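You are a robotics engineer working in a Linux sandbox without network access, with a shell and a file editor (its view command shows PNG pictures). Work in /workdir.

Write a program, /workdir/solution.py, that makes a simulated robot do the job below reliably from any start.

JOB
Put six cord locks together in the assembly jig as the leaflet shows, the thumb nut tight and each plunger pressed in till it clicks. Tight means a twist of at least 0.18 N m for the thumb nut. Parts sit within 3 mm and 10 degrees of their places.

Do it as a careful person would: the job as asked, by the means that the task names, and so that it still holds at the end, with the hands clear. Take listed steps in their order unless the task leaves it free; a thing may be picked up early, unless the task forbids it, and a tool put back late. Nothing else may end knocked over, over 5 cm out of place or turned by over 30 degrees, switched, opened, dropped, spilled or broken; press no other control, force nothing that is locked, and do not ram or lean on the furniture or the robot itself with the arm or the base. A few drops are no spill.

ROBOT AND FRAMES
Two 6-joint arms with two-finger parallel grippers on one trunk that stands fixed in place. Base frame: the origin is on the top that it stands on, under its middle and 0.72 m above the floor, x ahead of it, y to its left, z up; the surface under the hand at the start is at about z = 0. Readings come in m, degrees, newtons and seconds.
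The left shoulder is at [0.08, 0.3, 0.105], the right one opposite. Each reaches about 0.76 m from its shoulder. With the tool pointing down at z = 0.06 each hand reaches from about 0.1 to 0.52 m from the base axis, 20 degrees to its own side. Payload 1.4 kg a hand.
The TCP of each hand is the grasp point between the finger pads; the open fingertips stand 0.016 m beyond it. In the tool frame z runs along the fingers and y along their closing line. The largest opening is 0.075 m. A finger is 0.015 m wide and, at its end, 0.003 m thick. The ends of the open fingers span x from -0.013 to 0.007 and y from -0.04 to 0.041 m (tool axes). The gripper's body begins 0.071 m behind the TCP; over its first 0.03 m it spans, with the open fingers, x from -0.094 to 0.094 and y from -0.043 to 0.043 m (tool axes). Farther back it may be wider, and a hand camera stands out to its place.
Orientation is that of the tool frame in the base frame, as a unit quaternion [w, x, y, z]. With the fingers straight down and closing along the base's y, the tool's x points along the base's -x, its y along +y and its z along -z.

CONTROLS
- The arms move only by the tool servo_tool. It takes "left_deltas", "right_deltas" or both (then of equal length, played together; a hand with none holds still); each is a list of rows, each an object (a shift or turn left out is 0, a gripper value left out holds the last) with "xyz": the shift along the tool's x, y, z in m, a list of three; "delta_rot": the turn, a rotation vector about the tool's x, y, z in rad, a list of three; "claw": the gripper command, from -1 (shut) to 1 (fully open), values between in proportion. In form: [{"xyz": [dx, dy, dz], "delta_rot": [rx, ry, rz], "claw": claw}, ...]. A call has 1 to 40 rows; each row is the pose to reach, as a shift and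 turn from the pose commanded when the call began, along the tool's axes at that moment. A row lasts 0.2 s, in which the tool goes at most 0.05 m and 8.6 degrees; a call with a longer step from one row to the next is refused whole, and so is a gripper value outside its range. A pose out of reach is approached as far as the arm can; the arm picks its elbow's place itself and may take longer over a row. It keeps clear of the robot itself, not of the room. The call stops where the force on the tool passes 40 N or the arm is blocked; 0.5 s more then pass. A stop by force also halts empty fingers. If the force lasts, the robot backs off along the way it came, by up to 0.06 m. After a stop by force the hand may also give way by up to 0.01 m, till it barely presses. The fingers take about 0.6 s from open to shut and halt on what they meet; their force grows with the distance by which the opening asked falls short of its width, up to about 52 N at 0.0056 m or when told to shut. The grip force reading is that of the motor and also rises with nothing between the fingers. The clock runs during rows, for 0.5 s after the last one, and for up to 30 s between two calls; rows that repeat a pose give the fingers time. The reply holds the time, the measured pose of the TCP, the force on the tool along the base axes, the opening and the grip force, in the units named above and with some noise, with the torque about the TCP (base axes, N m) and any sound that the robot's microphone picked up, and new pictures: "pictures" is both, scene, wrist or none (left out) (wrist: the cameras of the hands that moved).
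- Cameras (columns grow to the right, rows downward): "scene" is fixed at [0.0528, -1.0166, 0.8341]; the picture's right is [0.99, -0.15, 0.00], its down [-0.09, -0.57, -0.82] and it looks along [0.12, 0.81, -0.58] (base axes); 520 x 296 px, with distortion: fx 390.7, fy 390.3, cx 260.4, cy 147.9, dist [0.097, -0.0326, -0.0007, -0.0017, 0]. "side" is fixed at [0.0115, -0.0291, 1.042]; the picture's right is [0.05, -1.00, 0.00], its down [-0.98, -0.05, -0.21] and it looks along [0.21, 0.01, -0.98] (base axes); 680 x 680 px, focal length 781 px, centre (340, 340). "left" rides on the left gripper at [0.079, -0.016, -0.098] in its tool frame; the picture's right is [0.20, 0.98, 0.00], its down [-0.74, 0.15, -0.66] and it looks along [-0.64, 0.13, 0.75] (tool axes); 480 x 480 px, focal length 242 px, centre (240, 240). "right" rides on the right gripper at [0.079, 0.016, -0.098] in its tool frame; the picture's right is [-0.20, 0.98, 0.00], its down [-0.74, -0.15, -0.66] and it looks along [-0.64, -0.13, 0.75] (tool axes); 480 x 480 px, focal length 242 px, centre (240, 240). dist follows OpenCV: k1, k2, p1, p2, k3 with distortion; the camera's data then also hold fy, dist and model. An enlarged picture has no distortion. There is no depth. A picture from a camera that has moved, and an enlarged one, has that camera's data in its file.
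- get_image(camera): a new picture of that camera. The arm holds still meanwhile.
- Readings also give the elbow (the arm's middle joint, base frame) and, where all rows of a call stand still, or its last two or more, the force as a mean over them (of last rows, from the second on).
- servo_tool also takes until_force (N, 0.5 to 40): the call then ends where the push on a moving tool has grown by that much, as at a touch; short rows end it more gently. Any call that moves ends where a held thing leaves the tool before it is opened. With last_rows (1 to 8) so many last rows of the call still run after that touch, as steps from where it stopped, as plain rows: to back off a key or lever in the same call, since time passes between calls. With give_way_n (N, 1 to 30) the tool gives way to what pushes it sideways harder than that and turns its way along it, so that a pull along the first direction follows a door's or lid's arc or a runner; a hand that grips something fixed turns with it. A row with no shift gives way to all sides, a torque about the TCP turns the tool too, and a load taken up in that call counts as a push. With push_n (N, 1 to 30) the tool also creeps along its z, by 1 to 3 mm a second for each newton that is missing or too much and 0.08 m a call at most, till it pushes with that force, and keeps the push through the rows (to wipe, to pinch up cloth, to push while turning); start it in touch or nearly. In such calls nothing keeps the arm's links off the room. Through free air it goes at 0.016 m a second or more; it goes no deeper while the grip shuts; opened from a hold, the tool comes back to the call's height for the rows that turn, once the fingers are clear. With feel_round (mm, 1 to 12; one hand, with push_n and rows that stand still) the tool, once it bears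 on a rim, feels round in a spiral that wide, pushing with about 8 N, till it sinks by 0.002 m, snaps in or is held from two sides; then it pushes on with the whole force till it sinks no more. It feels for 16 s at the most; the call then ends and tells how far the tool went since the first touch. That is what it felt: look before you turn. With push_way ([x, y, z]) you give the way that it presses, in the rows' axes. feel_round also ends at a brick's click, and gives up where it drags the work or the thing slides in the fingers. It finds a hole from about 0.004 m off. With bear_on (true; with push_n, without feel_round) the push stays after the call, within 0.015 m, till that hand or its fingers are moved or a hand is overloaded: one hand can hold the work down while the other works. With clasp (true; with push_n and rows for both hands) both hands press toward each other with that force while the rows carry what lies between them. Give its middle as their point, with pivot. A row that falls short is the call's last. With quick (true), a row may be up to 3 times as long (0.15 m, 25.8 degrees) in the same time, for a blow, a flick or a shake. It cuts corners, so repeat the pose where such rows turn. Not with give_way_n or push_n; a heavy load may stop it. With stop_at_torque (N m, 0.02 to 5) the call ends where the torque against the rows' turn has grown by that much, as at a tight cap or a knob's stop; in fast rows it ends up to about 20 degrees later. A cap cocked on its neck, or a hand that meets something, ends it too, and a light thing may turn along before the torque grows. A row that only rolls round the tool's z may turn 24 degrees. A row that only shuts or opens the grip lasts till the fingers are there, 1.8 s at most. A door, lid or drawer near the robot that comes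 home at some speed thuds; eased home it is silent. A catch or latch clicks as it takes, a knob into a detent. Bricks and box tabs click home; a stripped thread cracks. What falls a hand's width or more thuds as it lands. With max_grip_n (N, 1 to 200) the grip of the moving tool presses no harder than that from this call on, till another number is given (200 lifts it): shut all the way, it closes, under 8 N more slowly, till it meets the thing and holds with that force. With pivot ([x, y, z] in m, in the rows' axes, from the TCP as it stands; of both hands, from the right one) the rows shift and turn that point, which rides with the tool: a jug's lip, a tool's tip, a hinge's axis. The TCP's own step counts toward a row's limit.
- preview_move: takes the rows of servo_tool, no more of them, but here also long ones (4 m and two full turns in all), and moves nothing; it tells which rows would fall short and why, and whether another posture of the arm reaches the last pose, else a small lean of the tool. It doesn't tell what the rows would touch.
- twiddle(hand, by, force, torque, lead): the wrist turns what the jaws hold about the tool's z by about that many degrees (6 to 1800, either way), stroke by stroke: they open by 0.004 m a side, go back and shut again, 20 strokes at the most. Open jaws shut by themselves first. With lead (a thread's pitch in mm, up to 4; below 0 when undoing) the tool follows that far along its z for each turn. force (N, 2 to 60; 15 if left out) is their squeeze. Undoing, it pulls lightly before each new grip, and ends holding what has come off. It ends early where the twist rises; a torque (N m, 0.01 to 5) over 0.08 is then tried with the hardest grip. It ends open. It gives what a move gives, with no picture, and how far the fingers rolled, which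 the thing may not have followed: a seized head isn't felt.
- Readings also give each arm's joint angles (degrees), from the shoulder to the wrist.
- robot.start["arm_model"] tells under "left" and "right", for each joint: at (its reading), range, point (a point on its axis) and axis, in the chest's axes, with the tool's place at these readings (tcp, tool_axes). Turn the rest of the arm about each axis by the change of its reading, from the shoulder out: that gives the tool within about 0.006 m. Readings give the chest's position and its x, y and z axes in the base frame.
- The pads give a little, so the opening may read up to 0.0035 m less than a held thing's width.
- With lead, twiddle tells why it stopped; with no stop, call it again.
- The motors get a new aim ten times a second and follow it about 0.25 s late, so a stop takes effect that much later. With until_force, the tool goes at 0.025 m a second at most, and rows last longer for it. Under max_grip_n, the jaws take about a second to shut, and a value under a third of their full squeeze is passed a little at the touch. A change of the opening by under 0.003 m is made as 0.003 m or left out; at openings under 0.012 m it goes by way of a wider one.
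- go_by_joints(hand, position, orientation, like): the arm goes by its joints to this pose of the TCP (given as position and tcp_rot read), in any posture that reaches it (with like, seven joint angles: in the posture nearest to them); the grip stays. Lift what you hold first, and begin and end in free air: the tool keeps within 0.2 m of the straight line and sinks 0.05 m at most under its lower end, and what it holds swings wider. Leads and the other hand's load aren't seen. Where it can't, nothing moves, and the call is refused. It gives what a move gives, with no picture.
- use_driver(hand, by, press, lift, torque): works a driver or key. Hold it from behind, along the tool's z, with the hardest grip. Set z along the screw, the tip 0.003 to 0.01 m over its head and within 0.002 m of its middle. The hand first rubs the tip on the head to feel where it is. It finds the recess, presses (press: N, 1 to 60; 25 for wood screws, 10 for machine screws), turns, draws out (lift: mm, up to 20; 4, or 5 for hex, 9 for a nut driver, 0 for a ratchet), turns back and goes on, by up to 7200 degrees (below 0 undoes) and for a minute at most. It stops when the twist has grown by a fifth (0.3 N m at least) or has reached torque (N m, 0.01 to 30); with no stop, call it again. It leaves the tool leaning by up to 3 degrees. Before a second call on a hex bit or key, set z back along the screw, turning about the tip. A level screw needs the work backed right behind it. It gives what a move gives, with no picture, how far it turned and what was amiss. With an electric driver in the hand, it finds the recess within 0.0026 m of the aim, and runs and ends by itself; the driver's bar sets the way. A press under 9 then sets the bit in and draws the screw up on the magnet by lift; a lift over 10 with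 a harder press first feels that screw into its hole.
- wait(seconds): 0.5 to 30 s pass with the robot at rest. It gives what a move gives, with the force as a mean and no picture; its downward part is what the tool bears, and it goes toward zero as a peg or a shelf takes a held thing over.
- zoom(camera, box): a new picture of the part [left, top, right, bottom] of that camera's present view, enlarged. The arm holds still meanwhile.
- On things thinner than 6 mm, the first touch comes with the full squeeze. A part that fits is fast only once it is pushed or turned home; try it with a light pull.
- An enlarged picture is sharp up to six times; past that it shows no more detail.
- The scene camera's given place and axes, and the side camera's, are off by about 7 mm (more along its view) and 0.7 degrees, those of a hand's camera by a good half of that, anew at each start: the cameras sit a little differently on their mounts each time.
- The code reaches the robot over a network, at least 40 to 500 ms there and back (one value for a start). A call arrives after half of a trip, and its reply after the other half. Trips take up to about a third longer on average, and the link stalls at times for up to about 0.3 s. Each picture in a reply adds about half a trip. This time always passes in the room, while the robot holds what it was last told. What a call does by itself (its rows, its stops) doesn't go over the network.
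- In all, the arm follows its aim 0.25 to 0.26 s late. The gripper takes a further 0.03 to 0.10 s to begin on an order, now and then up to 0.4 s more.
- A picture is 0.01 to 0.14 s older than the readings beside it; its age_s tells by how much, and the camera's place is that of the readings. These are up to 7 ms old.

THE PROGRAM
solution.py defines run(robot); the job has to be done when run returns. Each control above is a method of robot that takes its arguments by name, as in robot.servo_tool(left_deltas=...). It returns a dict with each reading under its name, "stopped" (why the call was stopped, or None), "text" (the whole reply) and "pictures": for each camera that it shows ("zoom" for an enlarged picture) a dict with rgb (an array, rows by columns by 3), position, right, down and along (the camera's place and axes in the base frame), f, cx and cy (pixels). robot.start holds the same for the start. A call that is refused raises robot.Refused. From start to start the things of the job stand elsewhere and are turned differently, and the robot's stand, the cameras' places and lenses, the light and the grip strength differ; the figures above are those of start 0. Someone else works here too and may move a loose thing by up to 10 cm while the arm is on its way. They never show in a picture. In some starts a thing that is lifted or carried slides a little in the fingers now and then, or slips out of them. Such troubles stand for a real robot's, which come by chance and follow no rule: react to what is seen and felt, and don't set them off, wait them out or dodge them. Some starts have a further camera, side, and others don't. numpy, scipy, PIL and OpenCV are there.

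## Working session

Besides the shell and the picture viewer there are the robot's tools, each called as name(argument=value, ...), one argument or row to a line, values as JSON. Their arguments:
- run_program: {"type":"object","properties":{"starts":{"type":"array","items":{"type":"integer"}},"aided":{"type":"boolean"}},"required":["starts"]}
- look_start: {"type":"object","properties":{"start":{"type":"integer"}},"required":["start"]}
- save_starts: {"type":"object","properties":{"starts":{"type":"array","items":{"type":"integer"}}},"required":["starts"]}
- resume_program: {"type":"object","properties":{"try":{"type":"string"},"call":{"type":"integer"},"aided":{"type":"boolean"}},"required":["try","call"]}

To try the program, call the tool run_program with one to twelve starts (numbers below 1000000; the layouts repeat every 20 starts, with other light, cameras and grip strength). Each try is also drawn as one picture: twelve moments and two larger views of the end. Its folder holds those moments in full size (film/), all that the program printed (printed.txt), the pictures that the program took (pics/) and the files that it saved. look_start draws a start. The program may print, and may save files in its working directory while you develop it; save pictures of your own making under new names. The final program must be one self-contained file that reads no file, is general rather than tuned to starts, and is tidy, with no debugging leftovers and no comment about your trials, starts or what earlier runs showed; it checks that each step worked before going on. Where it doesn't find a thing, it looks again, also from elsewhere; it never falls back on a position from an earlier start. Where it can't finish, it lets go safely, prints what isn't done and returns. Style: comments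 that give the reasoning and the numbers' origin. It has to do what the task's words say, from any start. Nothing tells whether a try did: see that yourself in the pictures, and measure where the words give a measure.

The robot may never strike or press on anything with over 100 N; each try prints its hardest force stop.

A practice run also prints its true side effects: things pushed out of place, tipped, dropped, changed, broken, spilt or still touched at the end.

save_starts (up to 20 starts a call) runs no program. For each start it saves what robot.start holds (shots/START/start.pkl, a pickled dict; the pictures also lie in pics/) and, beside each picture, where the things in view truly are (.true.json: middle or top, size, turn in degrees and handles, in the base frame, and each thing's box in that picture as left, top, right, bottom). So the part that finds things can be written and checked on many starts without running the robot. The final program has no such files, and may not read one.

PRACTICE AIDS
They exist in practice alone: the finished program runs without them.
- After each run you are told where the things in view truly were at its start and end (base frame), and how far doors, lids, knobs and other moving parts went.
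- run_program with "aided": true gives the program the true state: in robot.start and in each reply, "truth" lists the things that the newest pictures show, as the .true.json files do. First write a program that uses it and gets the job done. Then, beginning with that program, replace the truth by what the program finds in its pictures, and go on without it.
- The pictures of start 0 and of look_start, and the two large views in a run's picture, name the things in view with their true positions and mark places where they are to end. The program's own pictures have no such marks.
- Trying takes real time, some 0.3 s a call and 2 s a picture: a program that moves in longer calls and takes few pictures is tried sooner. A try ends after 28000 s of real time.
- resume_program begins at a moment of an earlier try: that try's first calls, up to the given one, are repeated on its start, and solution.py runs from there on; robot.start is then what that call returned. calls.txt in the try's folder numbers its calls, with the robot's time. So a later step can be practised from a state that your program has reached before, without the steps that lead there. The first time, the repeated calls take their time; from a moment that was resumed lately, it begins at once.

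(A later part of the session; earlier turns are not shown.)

View /workdir/v/a.png

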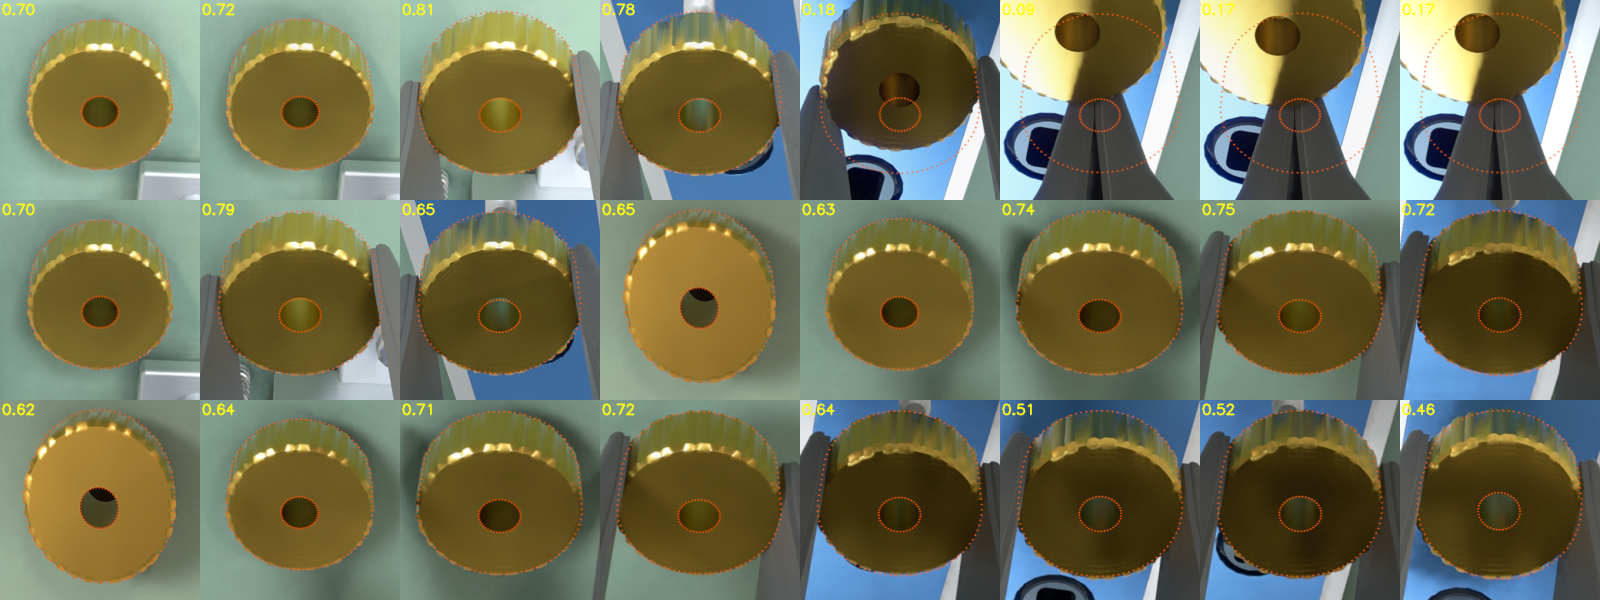

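```bash
cd /workdir && ls && wc -l src/* && cat src/a_head.py src/b_geometry.py src/c_body.py src/d_arm.py
```

```text
build.py
dev
exp
lg
mont.py
pics
runs
shots
solution.py
src
start0
v
    19 src/a_head.py
   125 src/b_geometry.py
    55 src/c_body.py
   185 src/d_arm.py
   103 src/e_view.py
   237 src/f_calib.py
   116 src/g_shapes.py
   215 src/h_parts.py
   195 src/i_scene.py
   243 src/j_plan.py
   178 src/k_bench.py
   186 src/l_hands.py
   280 src/m_job.py
  2137 total
"""Puts six ball cord locks together in the assembly jig, in the order of the leaflet:
balls, keeper bar, thumb nut, springs, plungers.

Lengths are in mm and angles in rad; metres appear only in calls to the robot. A pose is a
4 x 4 matrix, and most functions take whole stacks of them. The bench top is z = 0.
"""
import itertools
import re
from collections import namedtuple
from contextlib import suppress
from functools import cache

import cv2
import numpy as np
from scipy.ndimage import gaussian_filter1d
from scipy.spatial.transform import Rotation

DEG = np.pi / 180
X, Y, Z = np.eye(3)
# ---------------------------------------------------------------------------------------------
# Geometry
# ---------------------------------------------------------------------------------------------

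def pose(rotation=np.eye(3), place=(0, 0, 0)):
    place = np.asarray(place, float)
    result = np.zeros(np.broadcast_shapes(rotation.shape[:-2], place.shape[:-1]) + (4, 4))
    result[..., :3, :3], result[..., :3, 3], result[..., 3, 3] = rotation, place, 1
    return result


def shift(place):
    return pose(place=place)


def turn(axis, angle, through=(0, 0, 0)):
    """A turn about a unit axis through a point (Rodrigues' formula)."""
    cross = np.cross(np.eye(3), axis)
    angle = np.asarray(angle, float)[..., None, None]
    rotation = np.eye(3) + np.sin(angle) * cross + (1 - np.cos(angle)) * (cross @ cross)
    return pose(rotation, through - rotation @ np.asarray(through, float))


def nudge(six):
    """The pose given by a rotation vector and a shift."""
    return pose(Rotation.from_rotvec(six[..., :3]).as_matrix(), six[..., 3:])


def flat(x, y, yaw, z=0):
    return shift(np.stack(np.broadcast_arrays(x, y, z), -1)) @ turn(Z, yaw)


def inverse(poses):
    back = np.swapaxes(poses[..., :3, :3], -1, -2)
    return pose(back, -(back @ poses[..., :3, 3:])[..., 0])


def origin(poses):
    return poses[..., :3, 3]


def carry(poses, points):
    return np.atleast_2d(points) @ np.swapaxes(poses[..., :3, :3], -1, -2) + poses[..., None, :3, 3]


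def rotation_vector(poses):
    return Rotation.from_matrix(poses[..., :3, :3]).as_rotvec()


def yaw_of(poses):
    return np.arctan2(poses[..., 1, 0], poses[..., 0, 0])


def tilt_of(poses):
    return np.arccos(np.clip(poses[..., 2, 2], -1, 1))


def length(vectors):
    return np.sqrt(np.einsum('...i,...i', vectors, vectors))


def unit(vectors):
    return vectors / np.maximum(length(vectors), 1e-12)[..., None]


def grid(*axes):
    """All combinations of the values, one flat array for each axis."""
    return [a.ravel() for a in np.meshgrid(*axes, indexing='ij')]


def between(first, last, count):
    """So many even steps of a straight move; the first pose is left out."""
    share = np.arange(1, count + 1)[:, None] / count
    change = inverse(first) @ last
    return first @ nudge(share * np.r_[rotation_vector(change), origin(change)])


# The arm with all joints at zero, seen from its foot (from robot.start["arm_model"]): yaw, three
# pitch joints, the wrist's side swing and the roll. The limits lie 2 degrees inside the ranges,
# but the shoulder leans back only half way: nothing looks behind the robot.
SIDE = {'left': 1, 'right': -1}
JOINT_AXES = np.array([Z, Y, Y, Y, X, Z])
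JOINT_POINTS = np.array([[0, 0, 0], [20, 0, 105], [20, 0, 369],
                         [265, 0, 429], [265, 0, 355], [265, 0, 355.]])
TOOL_DOWN = pose(np.diag([-1., 1, -1]))
TOOL_AT_ZERO = shift([221, 0, 188.75]) @ TOOL_DOWN
LOWEST = np.array([-148, -44, -88, -178, -88, -118]) * DEG
HIGHEST = np.array([148, 118, 85, -2, 88, 118]) * DEG


def link_poses(joints):
    """How each of the six links has moved from its place at zero."""
    turns = [turn(axis, joints[..., k], JOINT_POINTS[k]) for k, axis in enumerate(JOINT_AXES)]
    return list(itertools.accumulate(turns, np.matmul))


def forward(joints):
    return link_poses(joints)[-1] @ TOOL_AT_ZERO


def backward(tools):
    """Joint angles (elbow up) for tool poses seen from the arm's foot; NaN where out of reach."""
    wrist = carry(tools @ inverse(TOOL_AT_ZERO), JOINT_POINTS[4])[..., 0, :]
    yaw = np.arctan2(wrist[..., 1], wrist[..., 0])
    rest = turn(Z, -yaw) @ tools @ TOOL_DOWN
    pitch = np.arctan2(rest[..., 0, 2], rest[..., 2, 2])
    swing = -np.arcsin(np.clip(rest[..., 1, 2], -1, 1))
    roll = np.arctan2(rest[..., 1, 0], rest[..., 1, 1])
    upper, fore, drop = np.diff(JOINT_POINTS[1:5], axis=0)
    out = length(wrist[..., :2]) - JOINT_POINTS[1, 0] - drop[2] * np.sin(pitch)
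    up = wrist[..., 2] - JOINT_POINTS[1, 2] - drop[2] * np.cos(pitch)
    a, b = length(upper), length(fore)
    cosine = (out ** 2 + up ** 2 - a * a - b * b) / (2 * a * b)
    bend = np.arccos(np.where(abs(cosine) <= 1, cosine, np.nan))
    shoulder = np.arctan2(out, up) - np.arctan2(b * np.sin(bend), a + b * np.cos(bend))
    elbow = bend - np.arctan2(fore[0], fore[2])
    return np.stack([yaw, shoulder, elbow, pitch - shoulder - elbow, swing, roll], -1)


def joint_room(joints):
    """How far the nearest joint is from its limit, or the elbow from straight (at -76 degrees).
    A wall can stand 195 mm beside an arm, so its bulky elbow leans out by 110 mm at most."""
    room = np.minimum(joints - LOWEST, HIGHEST - joints).min(-1)
    lean = (264 * np.sin(-joints[..., 1]) - 20) * abs(np.sin(joints[..., 0]))
    return np.nan_to_num(np.min([room, (joints[..., 2] + 76 * DEG) / 5, (110 - lean) / 264], 0), nan=-1)
# ---------------------------------------------------------------------------------------------
# The robot's shape, as balls (x, y, z, radius) that were laid over enlarged pictures of it
# ---------------------------------------------------------------------------------------------

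TIP = 16            # the fingertips stand this far beyond the TCP
TIP_HALF = 6.5      # half the width of a finger's end
WIDEST = 75


def beads(first, last, radius):
    """A row of overlapping balls."""
    count = int(length(np.subtract(last, first)) / max(1.3 * radius, 2.5)) + 2
    return np.c_[np.linspace(first, last, count), np.full(count, radius)]


def moved(poses, balls):
    centres = carry(poses, balls[:, :3])
    return np.concatenate([centres, np.broadcast_to(balls[:, 3:], centres.shape[:-1] + (1,))], -1)


def separation(some, others):
    """The narrowest gap between two sets of balls."""
    apart = length(some[..., :, None, :3] - others[..., None, :, :3])
    return (apart - some[..., :, None, 3] - others[..., None, :, 3]).min((-1, -2))


def finger_shape():
    """A wedge: straight on the camera's side, slanting at 43 degrees to a heel on the other."""
    rows = []
    for back in (1.4, 3.5, 6, 9, 12, 16, 20, 25, 31, 38, 47, 56, 66):
        radius = np.interp(back, [0, 23, 66], [1.4, 3.3, 13])
        heel = -TIP_HALF - back * np.tan(43 * DEG) + 1.37 * radius
        rows.append(beads([TIP_HALF - radius, radius, TIP - back], [heel, radius, TIP - back],
                          radius))
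    return np.vstack(rows + [beads([-95, 6, -54], [-95, 18, -54], 6)])


FINGER = finger_shape()
UPPER_ARM = np.vstack([beads([0, 0, 0], [0, 0, 45], 48), beads([20, 0, 105], [20, 0, 369], 42)])
FOREARM = beads([45, 0, 415], [265, 0, 429], 40)
WRIST = beads([265, 0, 355], [312, 0, 355], 40)


def fingers(gap):
    one = FINGER + [0, gap / 2, 0, 0]
    return np.vstack([one, one * [1, -1, 1, 1]])


def palm():
    slides = [beads([x, -32, -70], [x, 32, -70], 21) for x in (-80, -56, -32, -8)]
    return np.vstack(slides + [beads([-44, 0, -105], [-44, 0, -166], 35)])


def camera_stalk(side):
    return np.vstack([beads([-10, 0, -115], [70, -15 * side, -112], 9), [88, -17 * side, -108, 21]])
# ---------------------------------------------------------------------------------------------
# One arm: where it truly is, how it moves, what its camera sees
# ---------------------------------------------------------------------------------------------

class Trouble(Exception):
    """A step did not work; the caller looks again and has another go."""

    def __init__(self, what, gravity=1):
        super().__init__(what)
        self.gravity = gravity      # how much patience it uses up


# What separates the true arm from its readings, as expected values and spreads. In order: the
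# foot's tilt and shift, the joints' zeros, their sag per N m of the arm's own weight, the fingers'
# shift from the wrist, and the camera's tilt and shift on its mount.
FOOT, ZEROS, SAG, HAND, MOUNT = slice(0, 6), slice(6, 12), slice(12, 18), slice(18, 21), slice(21, 27)
USUAL_ERRORS = np.r_[np.zeros(12), np.array([0, .045, .04, .5, 1.2, 0]) * DEG, np.zeros(9)]
ERROR_SPREAD = np.r_[[DEG] * 3, [3] * 3, np.array([.5, .6, .6, 2.5, 2.5, 2.5]) * DEG,
                     np.array([.01, .035, .06, .35, .7, .01]) * DEG, [1.5] * 3, [DEG] * 3, 4, 4, 8]
YAW_PLAY = .14 * DEG    # the first joint's backlash either way, which no reading shows
# Rough masses (kg) and their places for links 2 to 6; the sag figures take up their scale.
LINK_MASSES = [(1.47, [20, 0, 237]), (.98, [140, 0, 420]), (.47, [300, 0, 375]),
               (.4, [265, 0, 350]), (.6, [265, 0, 270])]
PARKED = np.array([8, -20, 15, -15, 0, 0]) * DEG
FOCAL, PICTURE = 242.1, 480
CAMERA_PLACES = {'left': [78.6, -16.6, -97.7], 'right': [78.45, 15.95, -99.3]}    # as the pictures give them


def weight_torques(joints):
    links = link_poses(joints)
    torques, load, moment = np.zeros_like(joints), 0, 0
    for k in range(5, 0, -1):
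        mass, place = LINK_MASSES[k - 1]
        load, moment = load + mass, moment + mass * carry(links[k], place)[..., 0, :]
        lever = moment - load * carry(links[k], JOINT_POINTS[k])[..., 0, :]
        axis = links[k][..., :3, :3] @ JOINT_AXES[k]
        torques[..., k] = 9.81e-3 * (axis[..., 1] * lever[..., 0] - axis[..., 0] * lever[..., 1])
    return torques


class Arm:
    def __init__(self, robot, hand):
        self.robot, self.hand, self.side = robot, hand, SIDE[hand]
        s = self.side
        self.mirror = np.array([s, 1, 1, 1, s, s])
        self.foot = shift([60, 300 * s, 0])
        axes = [[.2029 * s, -.7386, -.6429], [.9792, .153 * s, .1332 * s], [0, -.6566, .7543]]
        self.given_mount = pose(Rotation.from_matrix(axes).as_matrix(), CAMERA_PLACES[hand])
        self.errors = USUAL_ERRORS.copy()
        self.refused, self.bumps = [], []   # postures that the robot turned down, or was stopped in
        self.lag = np.zeros(3)              # what the short moves since the last long one fell short by
        self.note(robot.start)
        self.aim = self.read    # where the last command would bring a free hand, as read

    # -- true poses from readings, and back --

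    def tool_at(self, joints, errors=None):
        errors = self.errors if errors is None else errors
        true = joints + errors[ZEROS] + errors[SAG] * weight_torques(joints)
        return self.foot @ nudge(errors[FOOT]) @ forward(true) @ shift(errors[HAND])

    def joints_for(self, tools):
        foot, hand = self.foot @ nudge(self.errors[FOOT]), shift(self.errors[HAND])
        true = backward(inverse(foot) @ tools @ inverse(hand)) - self.errors[ZEROS]
        return true - self.errors[SAG] * weight_torques(true)

    def mount(self, errors=None):
        return self.given_mount @ nudge((self.errors if errors is None else errors)[MOUNT])

    @property
    def tool(self):
        return self.tool_at(self.joints)

    def note(self, reply):
        self.reply = reply
        w, x, y, z = reply[self.hand + '_tcp_rot']
        self.read = pose(Rotation.from_quat([x, y, z, w]).as_matrix(),
                         np.array(reply[self.hand + '_position']) * 1000)
        self.joints = backward(inverse(self.foot) @ self.read)
        self.gap = reply[self.hand + '_finger_gap'] * 1000

    # -- moving --

    def rows(self, path):
        steps = inverse(self.aim) @ self.foot @ forward(path)
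        return [{'xyz': (origin(step) / 1000).tolist(), 'delta_rot': spin.tolist()}
                for step, spin in zip(steps, rotation_vector(steps))]

    def servo(self, rows, **options):
        try:
            self.note(self.robot.servo_tool(**{self.hand + '_deltas': rows}, **options))
        except self.robot.Refused as refusal:
            raise Trouble(f'a move was refused: {refusal}') from refusal

    def send(self, path, gap=None, **options):
        """Plays rows of joint angles. The aim follows the command, touching or not."""
        rows = self.rows(path)
        if gap is not None:
            rows[-1]['claw'] = 2 * gap / WIDEST - 1
        self.servo(rows, **options)
        self.aim = self.read if self.reply['stopped'] else self.foot @ forward(path[-1])

    def allows(self, path):
        """Near its own body the robot has the last word; what it turns down is remembered."""
        if body_room(self, path).min() > SURELY_CLEAR:
            return True
        path = path[::-(len(path) // 40 + 1)][::-1]
        answer = self.robot.preview_move(**{self.hand + '_deltas': self.rows(path)})['text']
        if short := re.search(r'fall short: row (\d+)', answer):
            self.refused.append(path[int(short[1]) - 1])
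        return not short

    def allows_posture(self, joints):
        parked = PARKED * self.mirror
        way = np.vstack([np.linspace(self.joints, parked, 9)[1:], np.linspace(parked, joints, 25)[1:]])
        if body_room(self, joints[None])[0] > SURELY_CLEAR or self.allows(way):
            return True
        self.refused.append(joints)
        return False

    def follow(self, path, gap=None, **options):
        """Goes through free air. Calls are kept short, so that none turns by half a turn."""
        pieces = np.array_split(path, (len(path) + 19) // 20)
        self.lag = np.zeros(3)
        for piece in pieces:
            came = np.vstack([self.joints, piece])
            self.send(piece, **(dict(options, gap=gap) if piece is pieces[-1] else {}))
            missed, stopped = length(origin(self.aim) - origin(self.read)), self.reply['stopped']
            if stopped or missed > 12:
                self.bumps.append(self.joints)
                self.send(came[:max(abs(came - self.joints).max(1).argmin(), 1)][::-1])
                raise Trouble(f"the {self.hand} arm was held up: {stopped}", 3)
            self.aim = self.read

    def reach(self, tool, gap=None, step=12):
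        """A short straight move. It goes by the difference from the reading, so that it also takes
        out what the soft joints have left undone. If that adds up, the hand is pressing on something."""
        change = inverse(self.tool) @ tool
        count = 1 + int(max(length(origin(change)) / step, length(rotation_vector(change)) / (6 * DEG)))
        path = self.joints_for(between(self.tool, tool, count))
        if joint_room(path).min() < -DEG or not self.allows(path):
            raise Trouble(f"the {self.hand} arm can't get there")
        self.send(path, gap)
        self.lag += origin(self.aim) - origin(self.read)
        self.aim = self.read
        note('lag', self.lag)
        if self.reply['stopped'] or length(self.lag) > 6:
            if not self.reply['stopped']:
                self.aim = shift(self.lag) @ self.read
            self.lag = np.zeros(3)
            raise Trouble(f'something is in the way of the {self.hand} hand')

    def close_in(self, tool, attempt):
        """Each new aim scatters the hand by half a millimetre, so later corrections go part way."""
        self.reach(between(self.tool, tool, min(attempt + 1, 2))[0])

    def settle(self, tool, within):
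        for attempt in range(5):
            if length(origin(self.tool) - origin(tool)) > within:
                self.close_in(tool, attempt)

    def set_fingers(self, gap, squeeze=200):
        self.servo([{'claw': 2 * gap / WIDEST - 1}], max_grip_n=squeeze)

    def view(self, box=None):
        """A new picture, or an enlarged part of one."""
        if box is None:
            return View(self, self.robot.get_image(camera=self.hand)['pictures'][self.hand])
        return View(self, self.robot.zoom(camera=self.hand, box=box)['pictures']['zoom'])

    def close_up(self, point, across=0):
        """An enlarged picture (six times at most) that shows so many mm around a point."""
        x, y, z = carry(inverse(self.tool @ self.mount()), point)[0]
        size = int(np.clip(across * FOCAL * length(np.array([x, y, z])) / z ** 2, PICTURE / 6, PICTURE))
        left, top = np.clip(FOCAL * np.array([x, y]) / z + (PICTURE - size) / 2, 0, PICTURE - size)
        return self.view(box=[int(left), int(top), int(left) + size, int(top) + size])


def joint_steps(first, last):
    """Rows from one posture to another, eased at both ends and within 50 mm and 8.6 degrees."""
    tools = forward(np.linspace(first, last, 13))
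    shifted = length(np.diff(origin(tools), axis=0)).max() / 45
    turned = length(rotation_vector(inverse(tools[:-1]) @ tools[1:])).max() / (7.8 * DEG)
    speeds = np.r_[.2, .5, np.ones(int(12 * max(shifted, turned))), .5, .2, .05]
    return first + np.cumsum(speeds)[:, None] / speeds.sum() * (last - first)
```

```bash
cd /workdir && cat src/l_hands.py src/m_job.py
```

```text
# ---------------------------------------------------------------------------------------------
# Picking up, carrying, lining up, letting go
# ---------------------------------------------------------------------------------------------

DOUBT = 3       # a hand knows its place to about 1.5 mm sideways and 0.5 mm in height
SQUEEZE = {BALL: 20, BAR: 30, NUT: 40, SPRING: 10, PLUNGER: 25}     # N


def raised(poses, height):
    return shift(height * Z) @ poses


def at_height(place, height):
    return raised(place, height - place[2, 3])


def bounding_balls(shape):
    if shape is BAR:
        return np.vstack([beads([x, -133, -5.5], [x, 133, -5.5], 6.5) for x in (-12.5, 0, 12.5)])
    return np.r_[shape.middle, length(shape.points - shape.middle).max()][None]


class Carry:
    """One hand taking one part from where it lies to where a move lets it go."""

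    def __init__(self, bench, part, move):
        self.bench, self.part, self.move = bench, part, move
        self.scene, self.arm, self.shape = bench.scene, move.arm, part.shape
        self.held = None        # the part's pose in the tool's frame
        self.picked_at = None
        self.offset = np.eye(4)     # what the jig's rims show the hand's reading to be off by

    def opening(self, tool):
        """A gap that shares the room fairly between the part and its neighbours."""
        solids = self.scene.solids([self.part])
        spares = np.arange(3, 13)
        rooms = [self.scene.room(moved(tool, fingers(self.move.width + s)), solids) for s in spares]
        return self.move.width + spares[np.argmax(np.minimum(rooms, spares / 2) + spares / 50)]

    def picture(self, place):
        if self.shape is BAR:
            return self.arm.view()
        return self.arm.close_up(carry(place, self.shape.middle)[0], 42)

    def track(self):
        """Finds the part again below the open hand."""
        view, place = self.picture(self.part.place), self.part.place
        score, place = (1, place) if self.shape is BAR else match(view, self.shape, [place], 7, DOUBT)[0]
        share, place = settled(view, self.shape, place, DOUBT)
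        note('track', score, share, origin(place) - origin(self.part.place), view=(view, self.shape, place))
        if score < .42 or share < .3:
            raise Trouble(f"the {self.shape.name} isn't where it was")
        self.part.place = place

    def home_in(self, height, within):
        """Backlash swallows part of a small move, so the hand looks again after each."""
        for _ in range(4):
            self.track()
            tool = raised(self.part.place @ self.move.grip, height)
            if length((origin(tool) - origin(self.arm.tool))[:2]) < within:
                break
            self.arm.reach(tool)

    def pick(self):
        arm, part, grip = self.arm, self.part, self.move.grip
        self.bench.travel(arm, arm.joints_for(raised(part.place @ grip, HOVER)), self.opening(part.place @ grip))
        self.home_in(HOVER - 4, 1.2)
        arm.reach(raised(part.place @ grip, 2.5), step=8)
        arm.settle(part.place @ grip, .8)
        self.home_in(0, 1.2)
        note('down', origin(arm.tool) - origin(part.place @ grip))
        held = inverse(arm.tool) @ part.place
        arm.set_fingers(0, SQUEEZE[self.shape])
        self.held = shift(Y * (inverse(grip) - held)[1, 3]) @ held      # the fingers centre it
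        self.check_hold()
        self.picked_at = arm.tool
        arm.reach(raised(arm.tool, HOVER))
        self.see_hold()

    def check_hold(self):
        if not -4 < self.arm.gap - self.move.width < 2.5:
            raise Trouble(f"the fingers don't have the {self.shape.name}")

    def see_hold(self):
        """Measures how the part sits in the fingers."""
        self.check_hold()
        view = self.picture(self.arm.tool @ self.held)
        place = view.tool @ self.held
        if self.shape is SPRING:
            # A small lean hardly shows, so another one than before has to match clearly better.
            leans = turn(view.tool[:3, 1], np.array([0, -8, 8, -16, 16, -26, 26]) * DEG, origin(place))
            share, place = max(match(view, SPRING, leans @ place, 4, DOUBT),
                               key=lambda found: found[0] - .25 * tilt_of(inverse(place) @ found[1]))
        else:
            if self.shape is not BAR:
                place = match(view, self.shape, [place], 4, DOUBT)[0][1]
            spread = [.05, .05, .01] if self.shape is NUT else [1, 3, 3]    # the nut's tilt hardly shows
            share, place = refine(view, self.shape, place, spread, DOUBT, view.tool[:3, :3])
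        change = inverse(view.tool) @ place @ inverse(self.held)
        note('hold', self.arm.gap, share, carry(inverse(view.tool) @ place - self.held, self.shape.middle)[0], rotation_vector(change) / DEG, view=(view, self.shape, place))
        if share < .3:
            raise Trouble(f'the {self.shape.name} has slid in the fingers')
        self.held = inverse(view.tool) @ place

    def go_over(self, place):
        load = moved(self.held, bounding_balls(self.shape))
        self.bench.travel(self.arm, self.arm.joints_for(place @ inverse(self.held)), None, load, [self.part])
        self.check_hold()

    def go_beside(self, place):
        """Stops short of the jig, where no dark ball lies behind the part in the picture."""
        stops = shift(np.outer([-45, 45, 0], self.scene.jig[:3, 0])) @ place
        joints = self.arm.joints_for(stops @ inverse(self.held))
        room = arm_room(self.scene, self.scene.solids([self.part]), self.arm, joints, self.arm.gap)
        self.go_over(stops[np.argmax(room.round())])

    @property
    def place(self):
        return self.offset @ self.arm.tool @ self.held

    def tool_for(self, place):
        return inverse(self.offset) @ place @ inverse(self.held)

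    def line_up(self, place):
        """Brings the held part to a pose over the jig, going by the jig's rims in the picture.
        A short last step leaves the joints as they will be on the way down."""
        self.arm.reach(self.tool_for(raised(place, 2)))
        for attempt in range(7):
            self.arm.close_in(self.tool_for(place), max(attempt - 1, 0))
            self.offset = self.bench.calibration.locate(self.arm.view())
            off = origin(self.place) - origin(place)
            note('line', off, rotation_vector(self.place @ inverse(place)) / DEG)
            if length(off[:2]) < .6 and abs(off[2]) < 2:
                break
        self.check_hold()

    def is_at(self, place, slack):
        off = origin(self.place) - origin(place)
        note('at', off, self.arm.reply[self.arm.hand + '_contact_force'], self.arm.reply['stopped'])
        return length(off[:2]) < 2 and off[2] < slack

    def insert(self, depth, slack):
        """Takes the part from just over its hole down to its release, which lies so deep in it.
        It is in if it stays no more than the slack too high."""
        arm, goal = self.arm, self.move.release
        for attempt in range(1 if self.shape is NUT else 4):    # a nut that jams tips in the fingers
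            self.line_up(raised(goal, depth + 3))
            # Many small steps shake a part off a rim; the aim lies a little too low, to press.
            arm.send(arm.joints_for(between(arm.tool, raised(self.tool_for(goal), -1.5), 10)))
            if attempt > 1 and not self.is_at(goal, slack):
                arm.servo([{}] * 3, push_n=8, feel_round=2, push_way=(-arm.tool[2, :3]).tolist())
                arm.aim = arm.read
                note('feel', arm.reply['text'].split('chest axes')[-1].replace('\n', '|'))
            if self.shape in (BALL, NUT):
                self.see_hold()
            if self.is_at(goal, slack):
                return
            arm.reach(raised(arm.tool, HOVER))
            self.see_hold()
        raise Trouble(f"the {self.shape.name} doesn't go in")

    def let_go(self):
        self.part.place, self.held = self.place, None
        self.arm.set_fingers(max(self.opening(self.arm.tool), self.arm.gap + 4))
        self.arm.reach(raised(self.arm.tool, HOVER))

    def set_down(self):
        tool = self.move.release @ self.move.grip
        self.go_over(raised(tool @ self.held, HOVER))
        self.see_hold()
        tool = raised(tool, max(.3 - carry(tool @ self.held, self.shape.points)[:, 2].min(), 0))
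        self.arm.reach(raised(tool, 2.5), step=8)
        self.arm.settle(tool, .8)
        self.let_go()

    def give_up(self):
        """Frees the hand. What it has lifted and still holds goes back to where it came from."""
        if self.held is None:
            self.arm.reach(raised(self.arm.tool, HOVER))
            return
        if self.picked_at is not None and self.arm.gap > 3:
            with suppress(Trouble):
                self.arm.reach(raised(self.arm.tool, HOVER))
                self.go_over(raised(self.picked_at, HOVER) @ self.held)
                self.arm.reach(raised(self.picked_at, 2), step=4)
        self.let_go()
# ---------------------------------------------------------------------------------------------
# The job
# ---------------------------------------------------------------------------------------------

MOUTH = SEAT + COLLAR       # the height of a seated ball's socket
LATCHED = 21.7              # of a clicked plunger's lower end; on its spring it stands 2 mm higher
KNURL = 38                  # fingertips at this height hold the nut all its way down the stud
# Where each kind of part is let go over its place: the yaws that fit, and heights with their costs.
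RELEASES = {BALL: ((90, 270), ((SEAT + .5, 0), (SEAT + 3, 2))),
            BAR: ((0, 180), ((BAR_TOP, 0),)),
            NUT: (range(0, 360, 15), ((STUD_TIP - 7, 0),)),
            SPRING: (range(0, 360, 15), ((MOUTH + .5, 0), (MOUTH + 2.5, 2))),
            PLUNGER: ((90, 270), ((MOUTH - 6, 0),))}
PATIENCE = 30       # so many things may go wrong in one step of the leaflet


class Job(Bench):
    def __init__(self, robot):
        super().__init__(robot)
        self.luck = np.random.default_rng(0)
        self.vacant = {shape: list(places) for shape, places in PLACES.items()}
        self.unfastened = []    # parts that are in place, but not yet tight or clicked in

    def do(self):
        self.persist(lambda: self.scene is None, self.get_bearings, 3)
        for shape, fit, fasten in ((BALL, self.seat_ball, None),
                                   (BAR, self.lay_bar, None),
                                   (NUT, self.start_nut, self.screw_down),
                                   (SPRING, self.drop_spring, None),
                                   (PLUNGER, self.set_plunger, self.press_in)):
            def step():
                if self.unfastened:
                    fasten(self.unfastened[0])
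                    self.unfastened.clear()
                elif (part := self.bring(shape, fit)) and fasten:
                    self.unfastened.append(part)
                note('CHECKPOINT', self)

            self.persist(lambda: self.vacant[shape] or self.unfastened, step, PATIENCE)

    @staticmethod
    def persist(needed, step, patience):
        while needed():
            try:
                step()
            except Trouble as trouble:
                note('TROUBLE', trouble)
                patience -= trouble.gravity
                if patience <= 0:
                    raise
                print(f'Having another go: {trouble}.')

    def left_to_do(self):
        return ([f"the {part.shape.name} isn't fastened" for part in self.unfastened]
                + [f'{len(places)} x {shape.name} not fitted' for shape, places in self.vacant.items() if places])

    # -- getting parts to the jig --

    def next_part(self, shape):
        if not self.loose(shape):
            self.comb()
        if not self.loose(shape):
            raise Trouble(f'no {shape.name} is to be found', PATIENCE / 2)
        return min(self.loose(shape), key=lambda part: 1000 * (part.failures // 2)
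                   + min(length(part.middle - origin(arm.tool)) for arm in self.arms))

    def loose(self, shape):
        return [part for part in self.scene.parts if part.shape is shape and not part.fitted]

    def plan(self, part):
        """The next move toward the nearest vacant place; after failures others count too."""
        jig, (yaws, heights) = self.scene.jig, RELEASES[part.shape]
        strays = [other.middle for other in self.scene.parts if not other.fitted and other is not part]
        places = sorted(self.vacant[part.shape], key=lambda y: length(carry(jig, y * Y)[0] - part.middle)
                        + 1000 * any(length((carry(jig, y * Y)[0] - stray)[:2]) < 18 for stray in strays))
        goals = [(jig @ flat(0, y, yaw * DEG, z), cost)
                 for y in places[:1 + int(part.failures)] for yaw in yaws for z, cost in heights]
        for _ in range(8):
            move = Transfer(self.scene, self.arms, part, goals, self.luck).plan()
            note('move', part.shape.name, part.middle, move.cost, move.arm.hand, move.last, part.place[2, :3])
            self.make_way_for(move.arm)
            ends = move.arm.joints_for(np.array([part.place, move.release]) @ move.grip)
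            if all(map(move.arm.allows_posture, ends)):
                return move
        raise Trouble(f"the robot's body is in the way of the {part.shape.name}")

    def bring(self, shape, fit):
        """Makes one move with one part. Returns the part if that has put it in its place."""
        part, hand = self.next_part(shape), None
        try:
            hand = Carry(self, part, self.plan(part))
            hand.pick()
            if hand.move.last:
                fit(hand)
            else:
                hand.set_down()
        except Trouble:
            part.failures += 1
            if hand:
                with suppress(Trouble):
                    hand.give_up()
                self.find_again(part)
            raise
        if not hand.move.last:
            part.failures += .25    # so that a part isn't handed round for ever
            self.find_again(part)
            if part.failures > 5:
                raise Trouble(f"the {shape.name} won't stay as it is set down")
            return None
        part.fitted = True
        self.vacant[shape].remove(round((inverse(self.scene.jig) @ hand.move.release)[1, 3]))
        return part

    def jig_view(self, arm, point):
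        """A close-up of a point on the jig, set right by the jig's rims."""
        correction = self.calibration.locate(arm.view())
        view = arm.close_up(point, 42)
        view.camera = correction @ view.camera
        return view

    def measure(self, arm, shape, place):
        """How far a part in the jig is from a pose (a vector), and how far turned. The jig holds it
        sideways, so what the picture leaves open is put down to its height."""
        view = self.jig_view(arm, carry(place, shape.middle)[0])
        found = match(view, shape, [place], 5, .3)[0][1]
        share, found = refine(view, shape, found, [10, 10, 20] if shape is BALL else [.01] * 3, .3)
        note('measure', share, origin(found) - origin(place), rotation_vector(found @ inverse(place)) / DEG, view=(view, shape, found))
        if share < .4:
            raise Trouble(f"the {shape.name} isn't to be seen in its place")
        return origin(found) - origin(place), length(rotation_vector(found @ inverse(place)))

    # -- the leaflet's steps --

    def seat_ball(self, hand):
        goal = hand.move.release
        hand.go_over(raised(goal, HOVER))
        hand.see_hold()
        hand.insert(6, 3)
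        hand.let_go()
        seated = at_height(goal, SEAT)
        off, turned = self.measure(hand.arm, BALL, seated)
        if length(off) > 2.5 or turned > 9 * DEG:
            raise Trouble("the ball doesn't sit right")
        hand.part.place = seated

    def lay_bar(self, hand):
        goal = hand.move.release
        hand.go_over(raised(goal, 30))
        hand.see_hold()
        hand.insert(16, 2)
        hand.let_go()
        view = hand.arm.view()
        self.calibration.locate(view)
        share, found = refine(view, BAR, goal, [2, 2, 2], 1)
        note('bar', share, carry(found - goal, np.outer(PINS, Y)).ravel(), view=(view, BAR, found))
        if share < .4 or length(carry(found - goal, np.outer(PINS, Y))).max() > 4:
            raise Trouble("the keeper bar isn't down on its pins")
        hand.part.place = goal

    def start_nut(self, hand):
        goal = hand.move.release
        hand.go_over(raised(goal, HOVER))
        hand.see_hold()
        hand.insert(7, 2.5)
        hand.let_go()
        if length(self.measure(hand.arm, NUT, goal)[0]) > 4:
            raise Trouble("the thumb nut isn't on its stud")
        hand.part.place = goal

    def drop_spring(self, hand):
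        goal = hand.move.release
        hand.go_over(raised(goal, HOVER))
        hand.see_hold()
        hand.insert(4.5, 2.2)
        hand.let_go()
        view = self.jig_view(self.look(origin(goal), Z).arm, origin(goal))
        note('socket', view=(view, BALL, self.scene.jig @ flat(0, (inverse(self.scene.jig) @ goal)[1, 3], 90 * DEG, SEAT)))
        hand.part.place = at_height(goal, SEAT)

    def set_plunger(self, hand):
        goal = hand.move.release
        hand.go_beside(raised(goal, HOVER))
        hand.see_hold()
        hand.go_over(raised(goal, HOVER))
        hand.insert(6, 3)
        hand.let_go()
        if length(self.measure(hand.arm, HEAD, goal)[0]) > 4:
            raise Trouble("the plunger isn't in its socket")
        hand.part.place = goal

    def stroke(self, arm, nut):
        """Postures round the stud, clockwise from above, as far as the wrist and the room allow."""
        joints = arm.joints_for(self.scene.jig @ flat(0, 0, np.arange(0, 360, 7.5) * DEG, KNURL + TIP) @ TOOL_DOWN)
        joints = joints[np.argsort(-joints[:, 5])]
        room = arm_room(self.scene, self.scene.solids([nut]), arm, joints, 36)
        blocked = (joint_room(joints) < 5 * DEG) | (room < 12)
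        return max(np.split(joints, np.flatnonzero(blocked)), key=len)[1:]

    def screw_down(self, nut):
        """Runs the nut down with a light grip, which slips once it seats, and then tightens it."""
        arm = max(self.arms, key=lambda arm: len(self.stroke(arm, nut)) - length(origin(arm.tool) - nut.middle) / 50)
        stroke = self.stroke(arm, nut)

        def grip_anew(squeeze):
            arm.set_fingers(36)
            arm.follow(stroke[abs(stroke[:, 5] - arm.joints[5]).argmin()::-1])
            arm.settle(arm.tool_at(stroke[0]), .8)
            arm.set_fingers(0, squeeze)
            if not 22 < arm.gap < 28:
                raise Trouble("the thumb nut isn't on its stud")

        def runs_freely():
            grip_anew(10)
            for piece in np.array_split(stroke[1:], 2):
                arm.send(piece, stop_at_torque=.12)
                note('stroke', arm.reply[arm.hand + '_wrist_torque'][2], arm.reply['stopped'])
                if arm.reply['stopped']:
                    return False
            return True

        def tightens():
            """The reading holds up to 0.12 N m of the joint's friction, so 0.38 leaves a margin over 0.18."""
            grip_anew(45)
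            twists = []
            for joints in np.linspace(stroke[0], stroke[8], 25)[1:]:
                arm.send(joints[None])
                twists.append(arm.reply[arm.hand + '_wrist_torque'][2])
                note('tight', arm.joints[5] / DEG, twists[-1])
                if sum(twists[-2:]) / 2 > .38:
                    return True
            return False

        self.travel(arm, arm.joints_for(raised(arm.tool_at(stroke[0]), HOVER)), 36, without=[nut])
        arm.reach(arm.tool_at(stroke[0]))
        try:
            if not any(not runs_freely() and tightens() for _ in range(16)):
                raise Trouble("the thumb nut doesn't get tight")
        finally:
            arm.set_fingers(36)
            arm.reach(raised(arm.tool, HOVER))
        nut.place = at_height(nut.place, BAR_TOP)
        if self.measure(arm, NUT, nut.place)[0][2] > 3:
            raise Trouble("the thumb nut isn't down on the bar")

    def press_in(self, plunger):
        """Presses on a plunger with the shut fingertips, a little harder each time, till it clicks."""
        top = carry(plunger.place, PLUNGER_LENGTH * Z)[0]
        tools = flat(*top[:2], yaw_of(self.scene.jig) + np.array([90, 270]) * DEG, top[2] + TIP) @ TOOL_DOWN
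        solids = self.scene.solids([plunger])
        _, arm, tool = min(((cost + abs(arm.joints_for(tool) - arm.joints).max(), arm, tool) for arm in self.arms
                            for tool, cost in zip(tools, hand_cost(self.scene, solids, arm, tools, np.zeros(2)))
                            if np.isfinite(cost)), key=lambda choice: choice[0])
        self.travel(arm, arm.joints_for(raised(tool, 12)))
        arm.set_fingers(0, 20)
        tool = inverse(self.calibration.locate(arm.view())) @ tool
        arm.settle(raised(tool, 4), 1)
        clicked = False
        for depth in range(3, 22, 2):
            # Under load the wrist gives way toward the camera, so the aim leans the other way.
            arm.send(arm.joints_for(tool @ shift([-.4 * depth, 0, depth]))[None])
            clicked = re.search('heard:.*(snap|click)', arm.reply['text'])
            note('press', depth, (inverse(tool) @ arm.tool)[:3, 3], arm.reply[arm.hand + '_contact_force'], bool(clicked))
            if clicked or arm.reply['stopped']:
                break
        arm.reach(raised(tool, 12), 30)
        self.measure(arm, HEAD, at_height(plunger.place, LATCHED))
        if not clicked:
            raise Trouble("the plunger hasn't clicked")


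def run(robot):
    job = Job(robot)
    try:
        job.do()
        print('All six cord locks are put together.')
    except Trouble as trouble:
        print(f"Stopped: {trouble}. Not done: {', '.join(job.left_to_do())}.")
    for arm in job.arms:
        with suppress(Trouble):
            job.park(arm)
```

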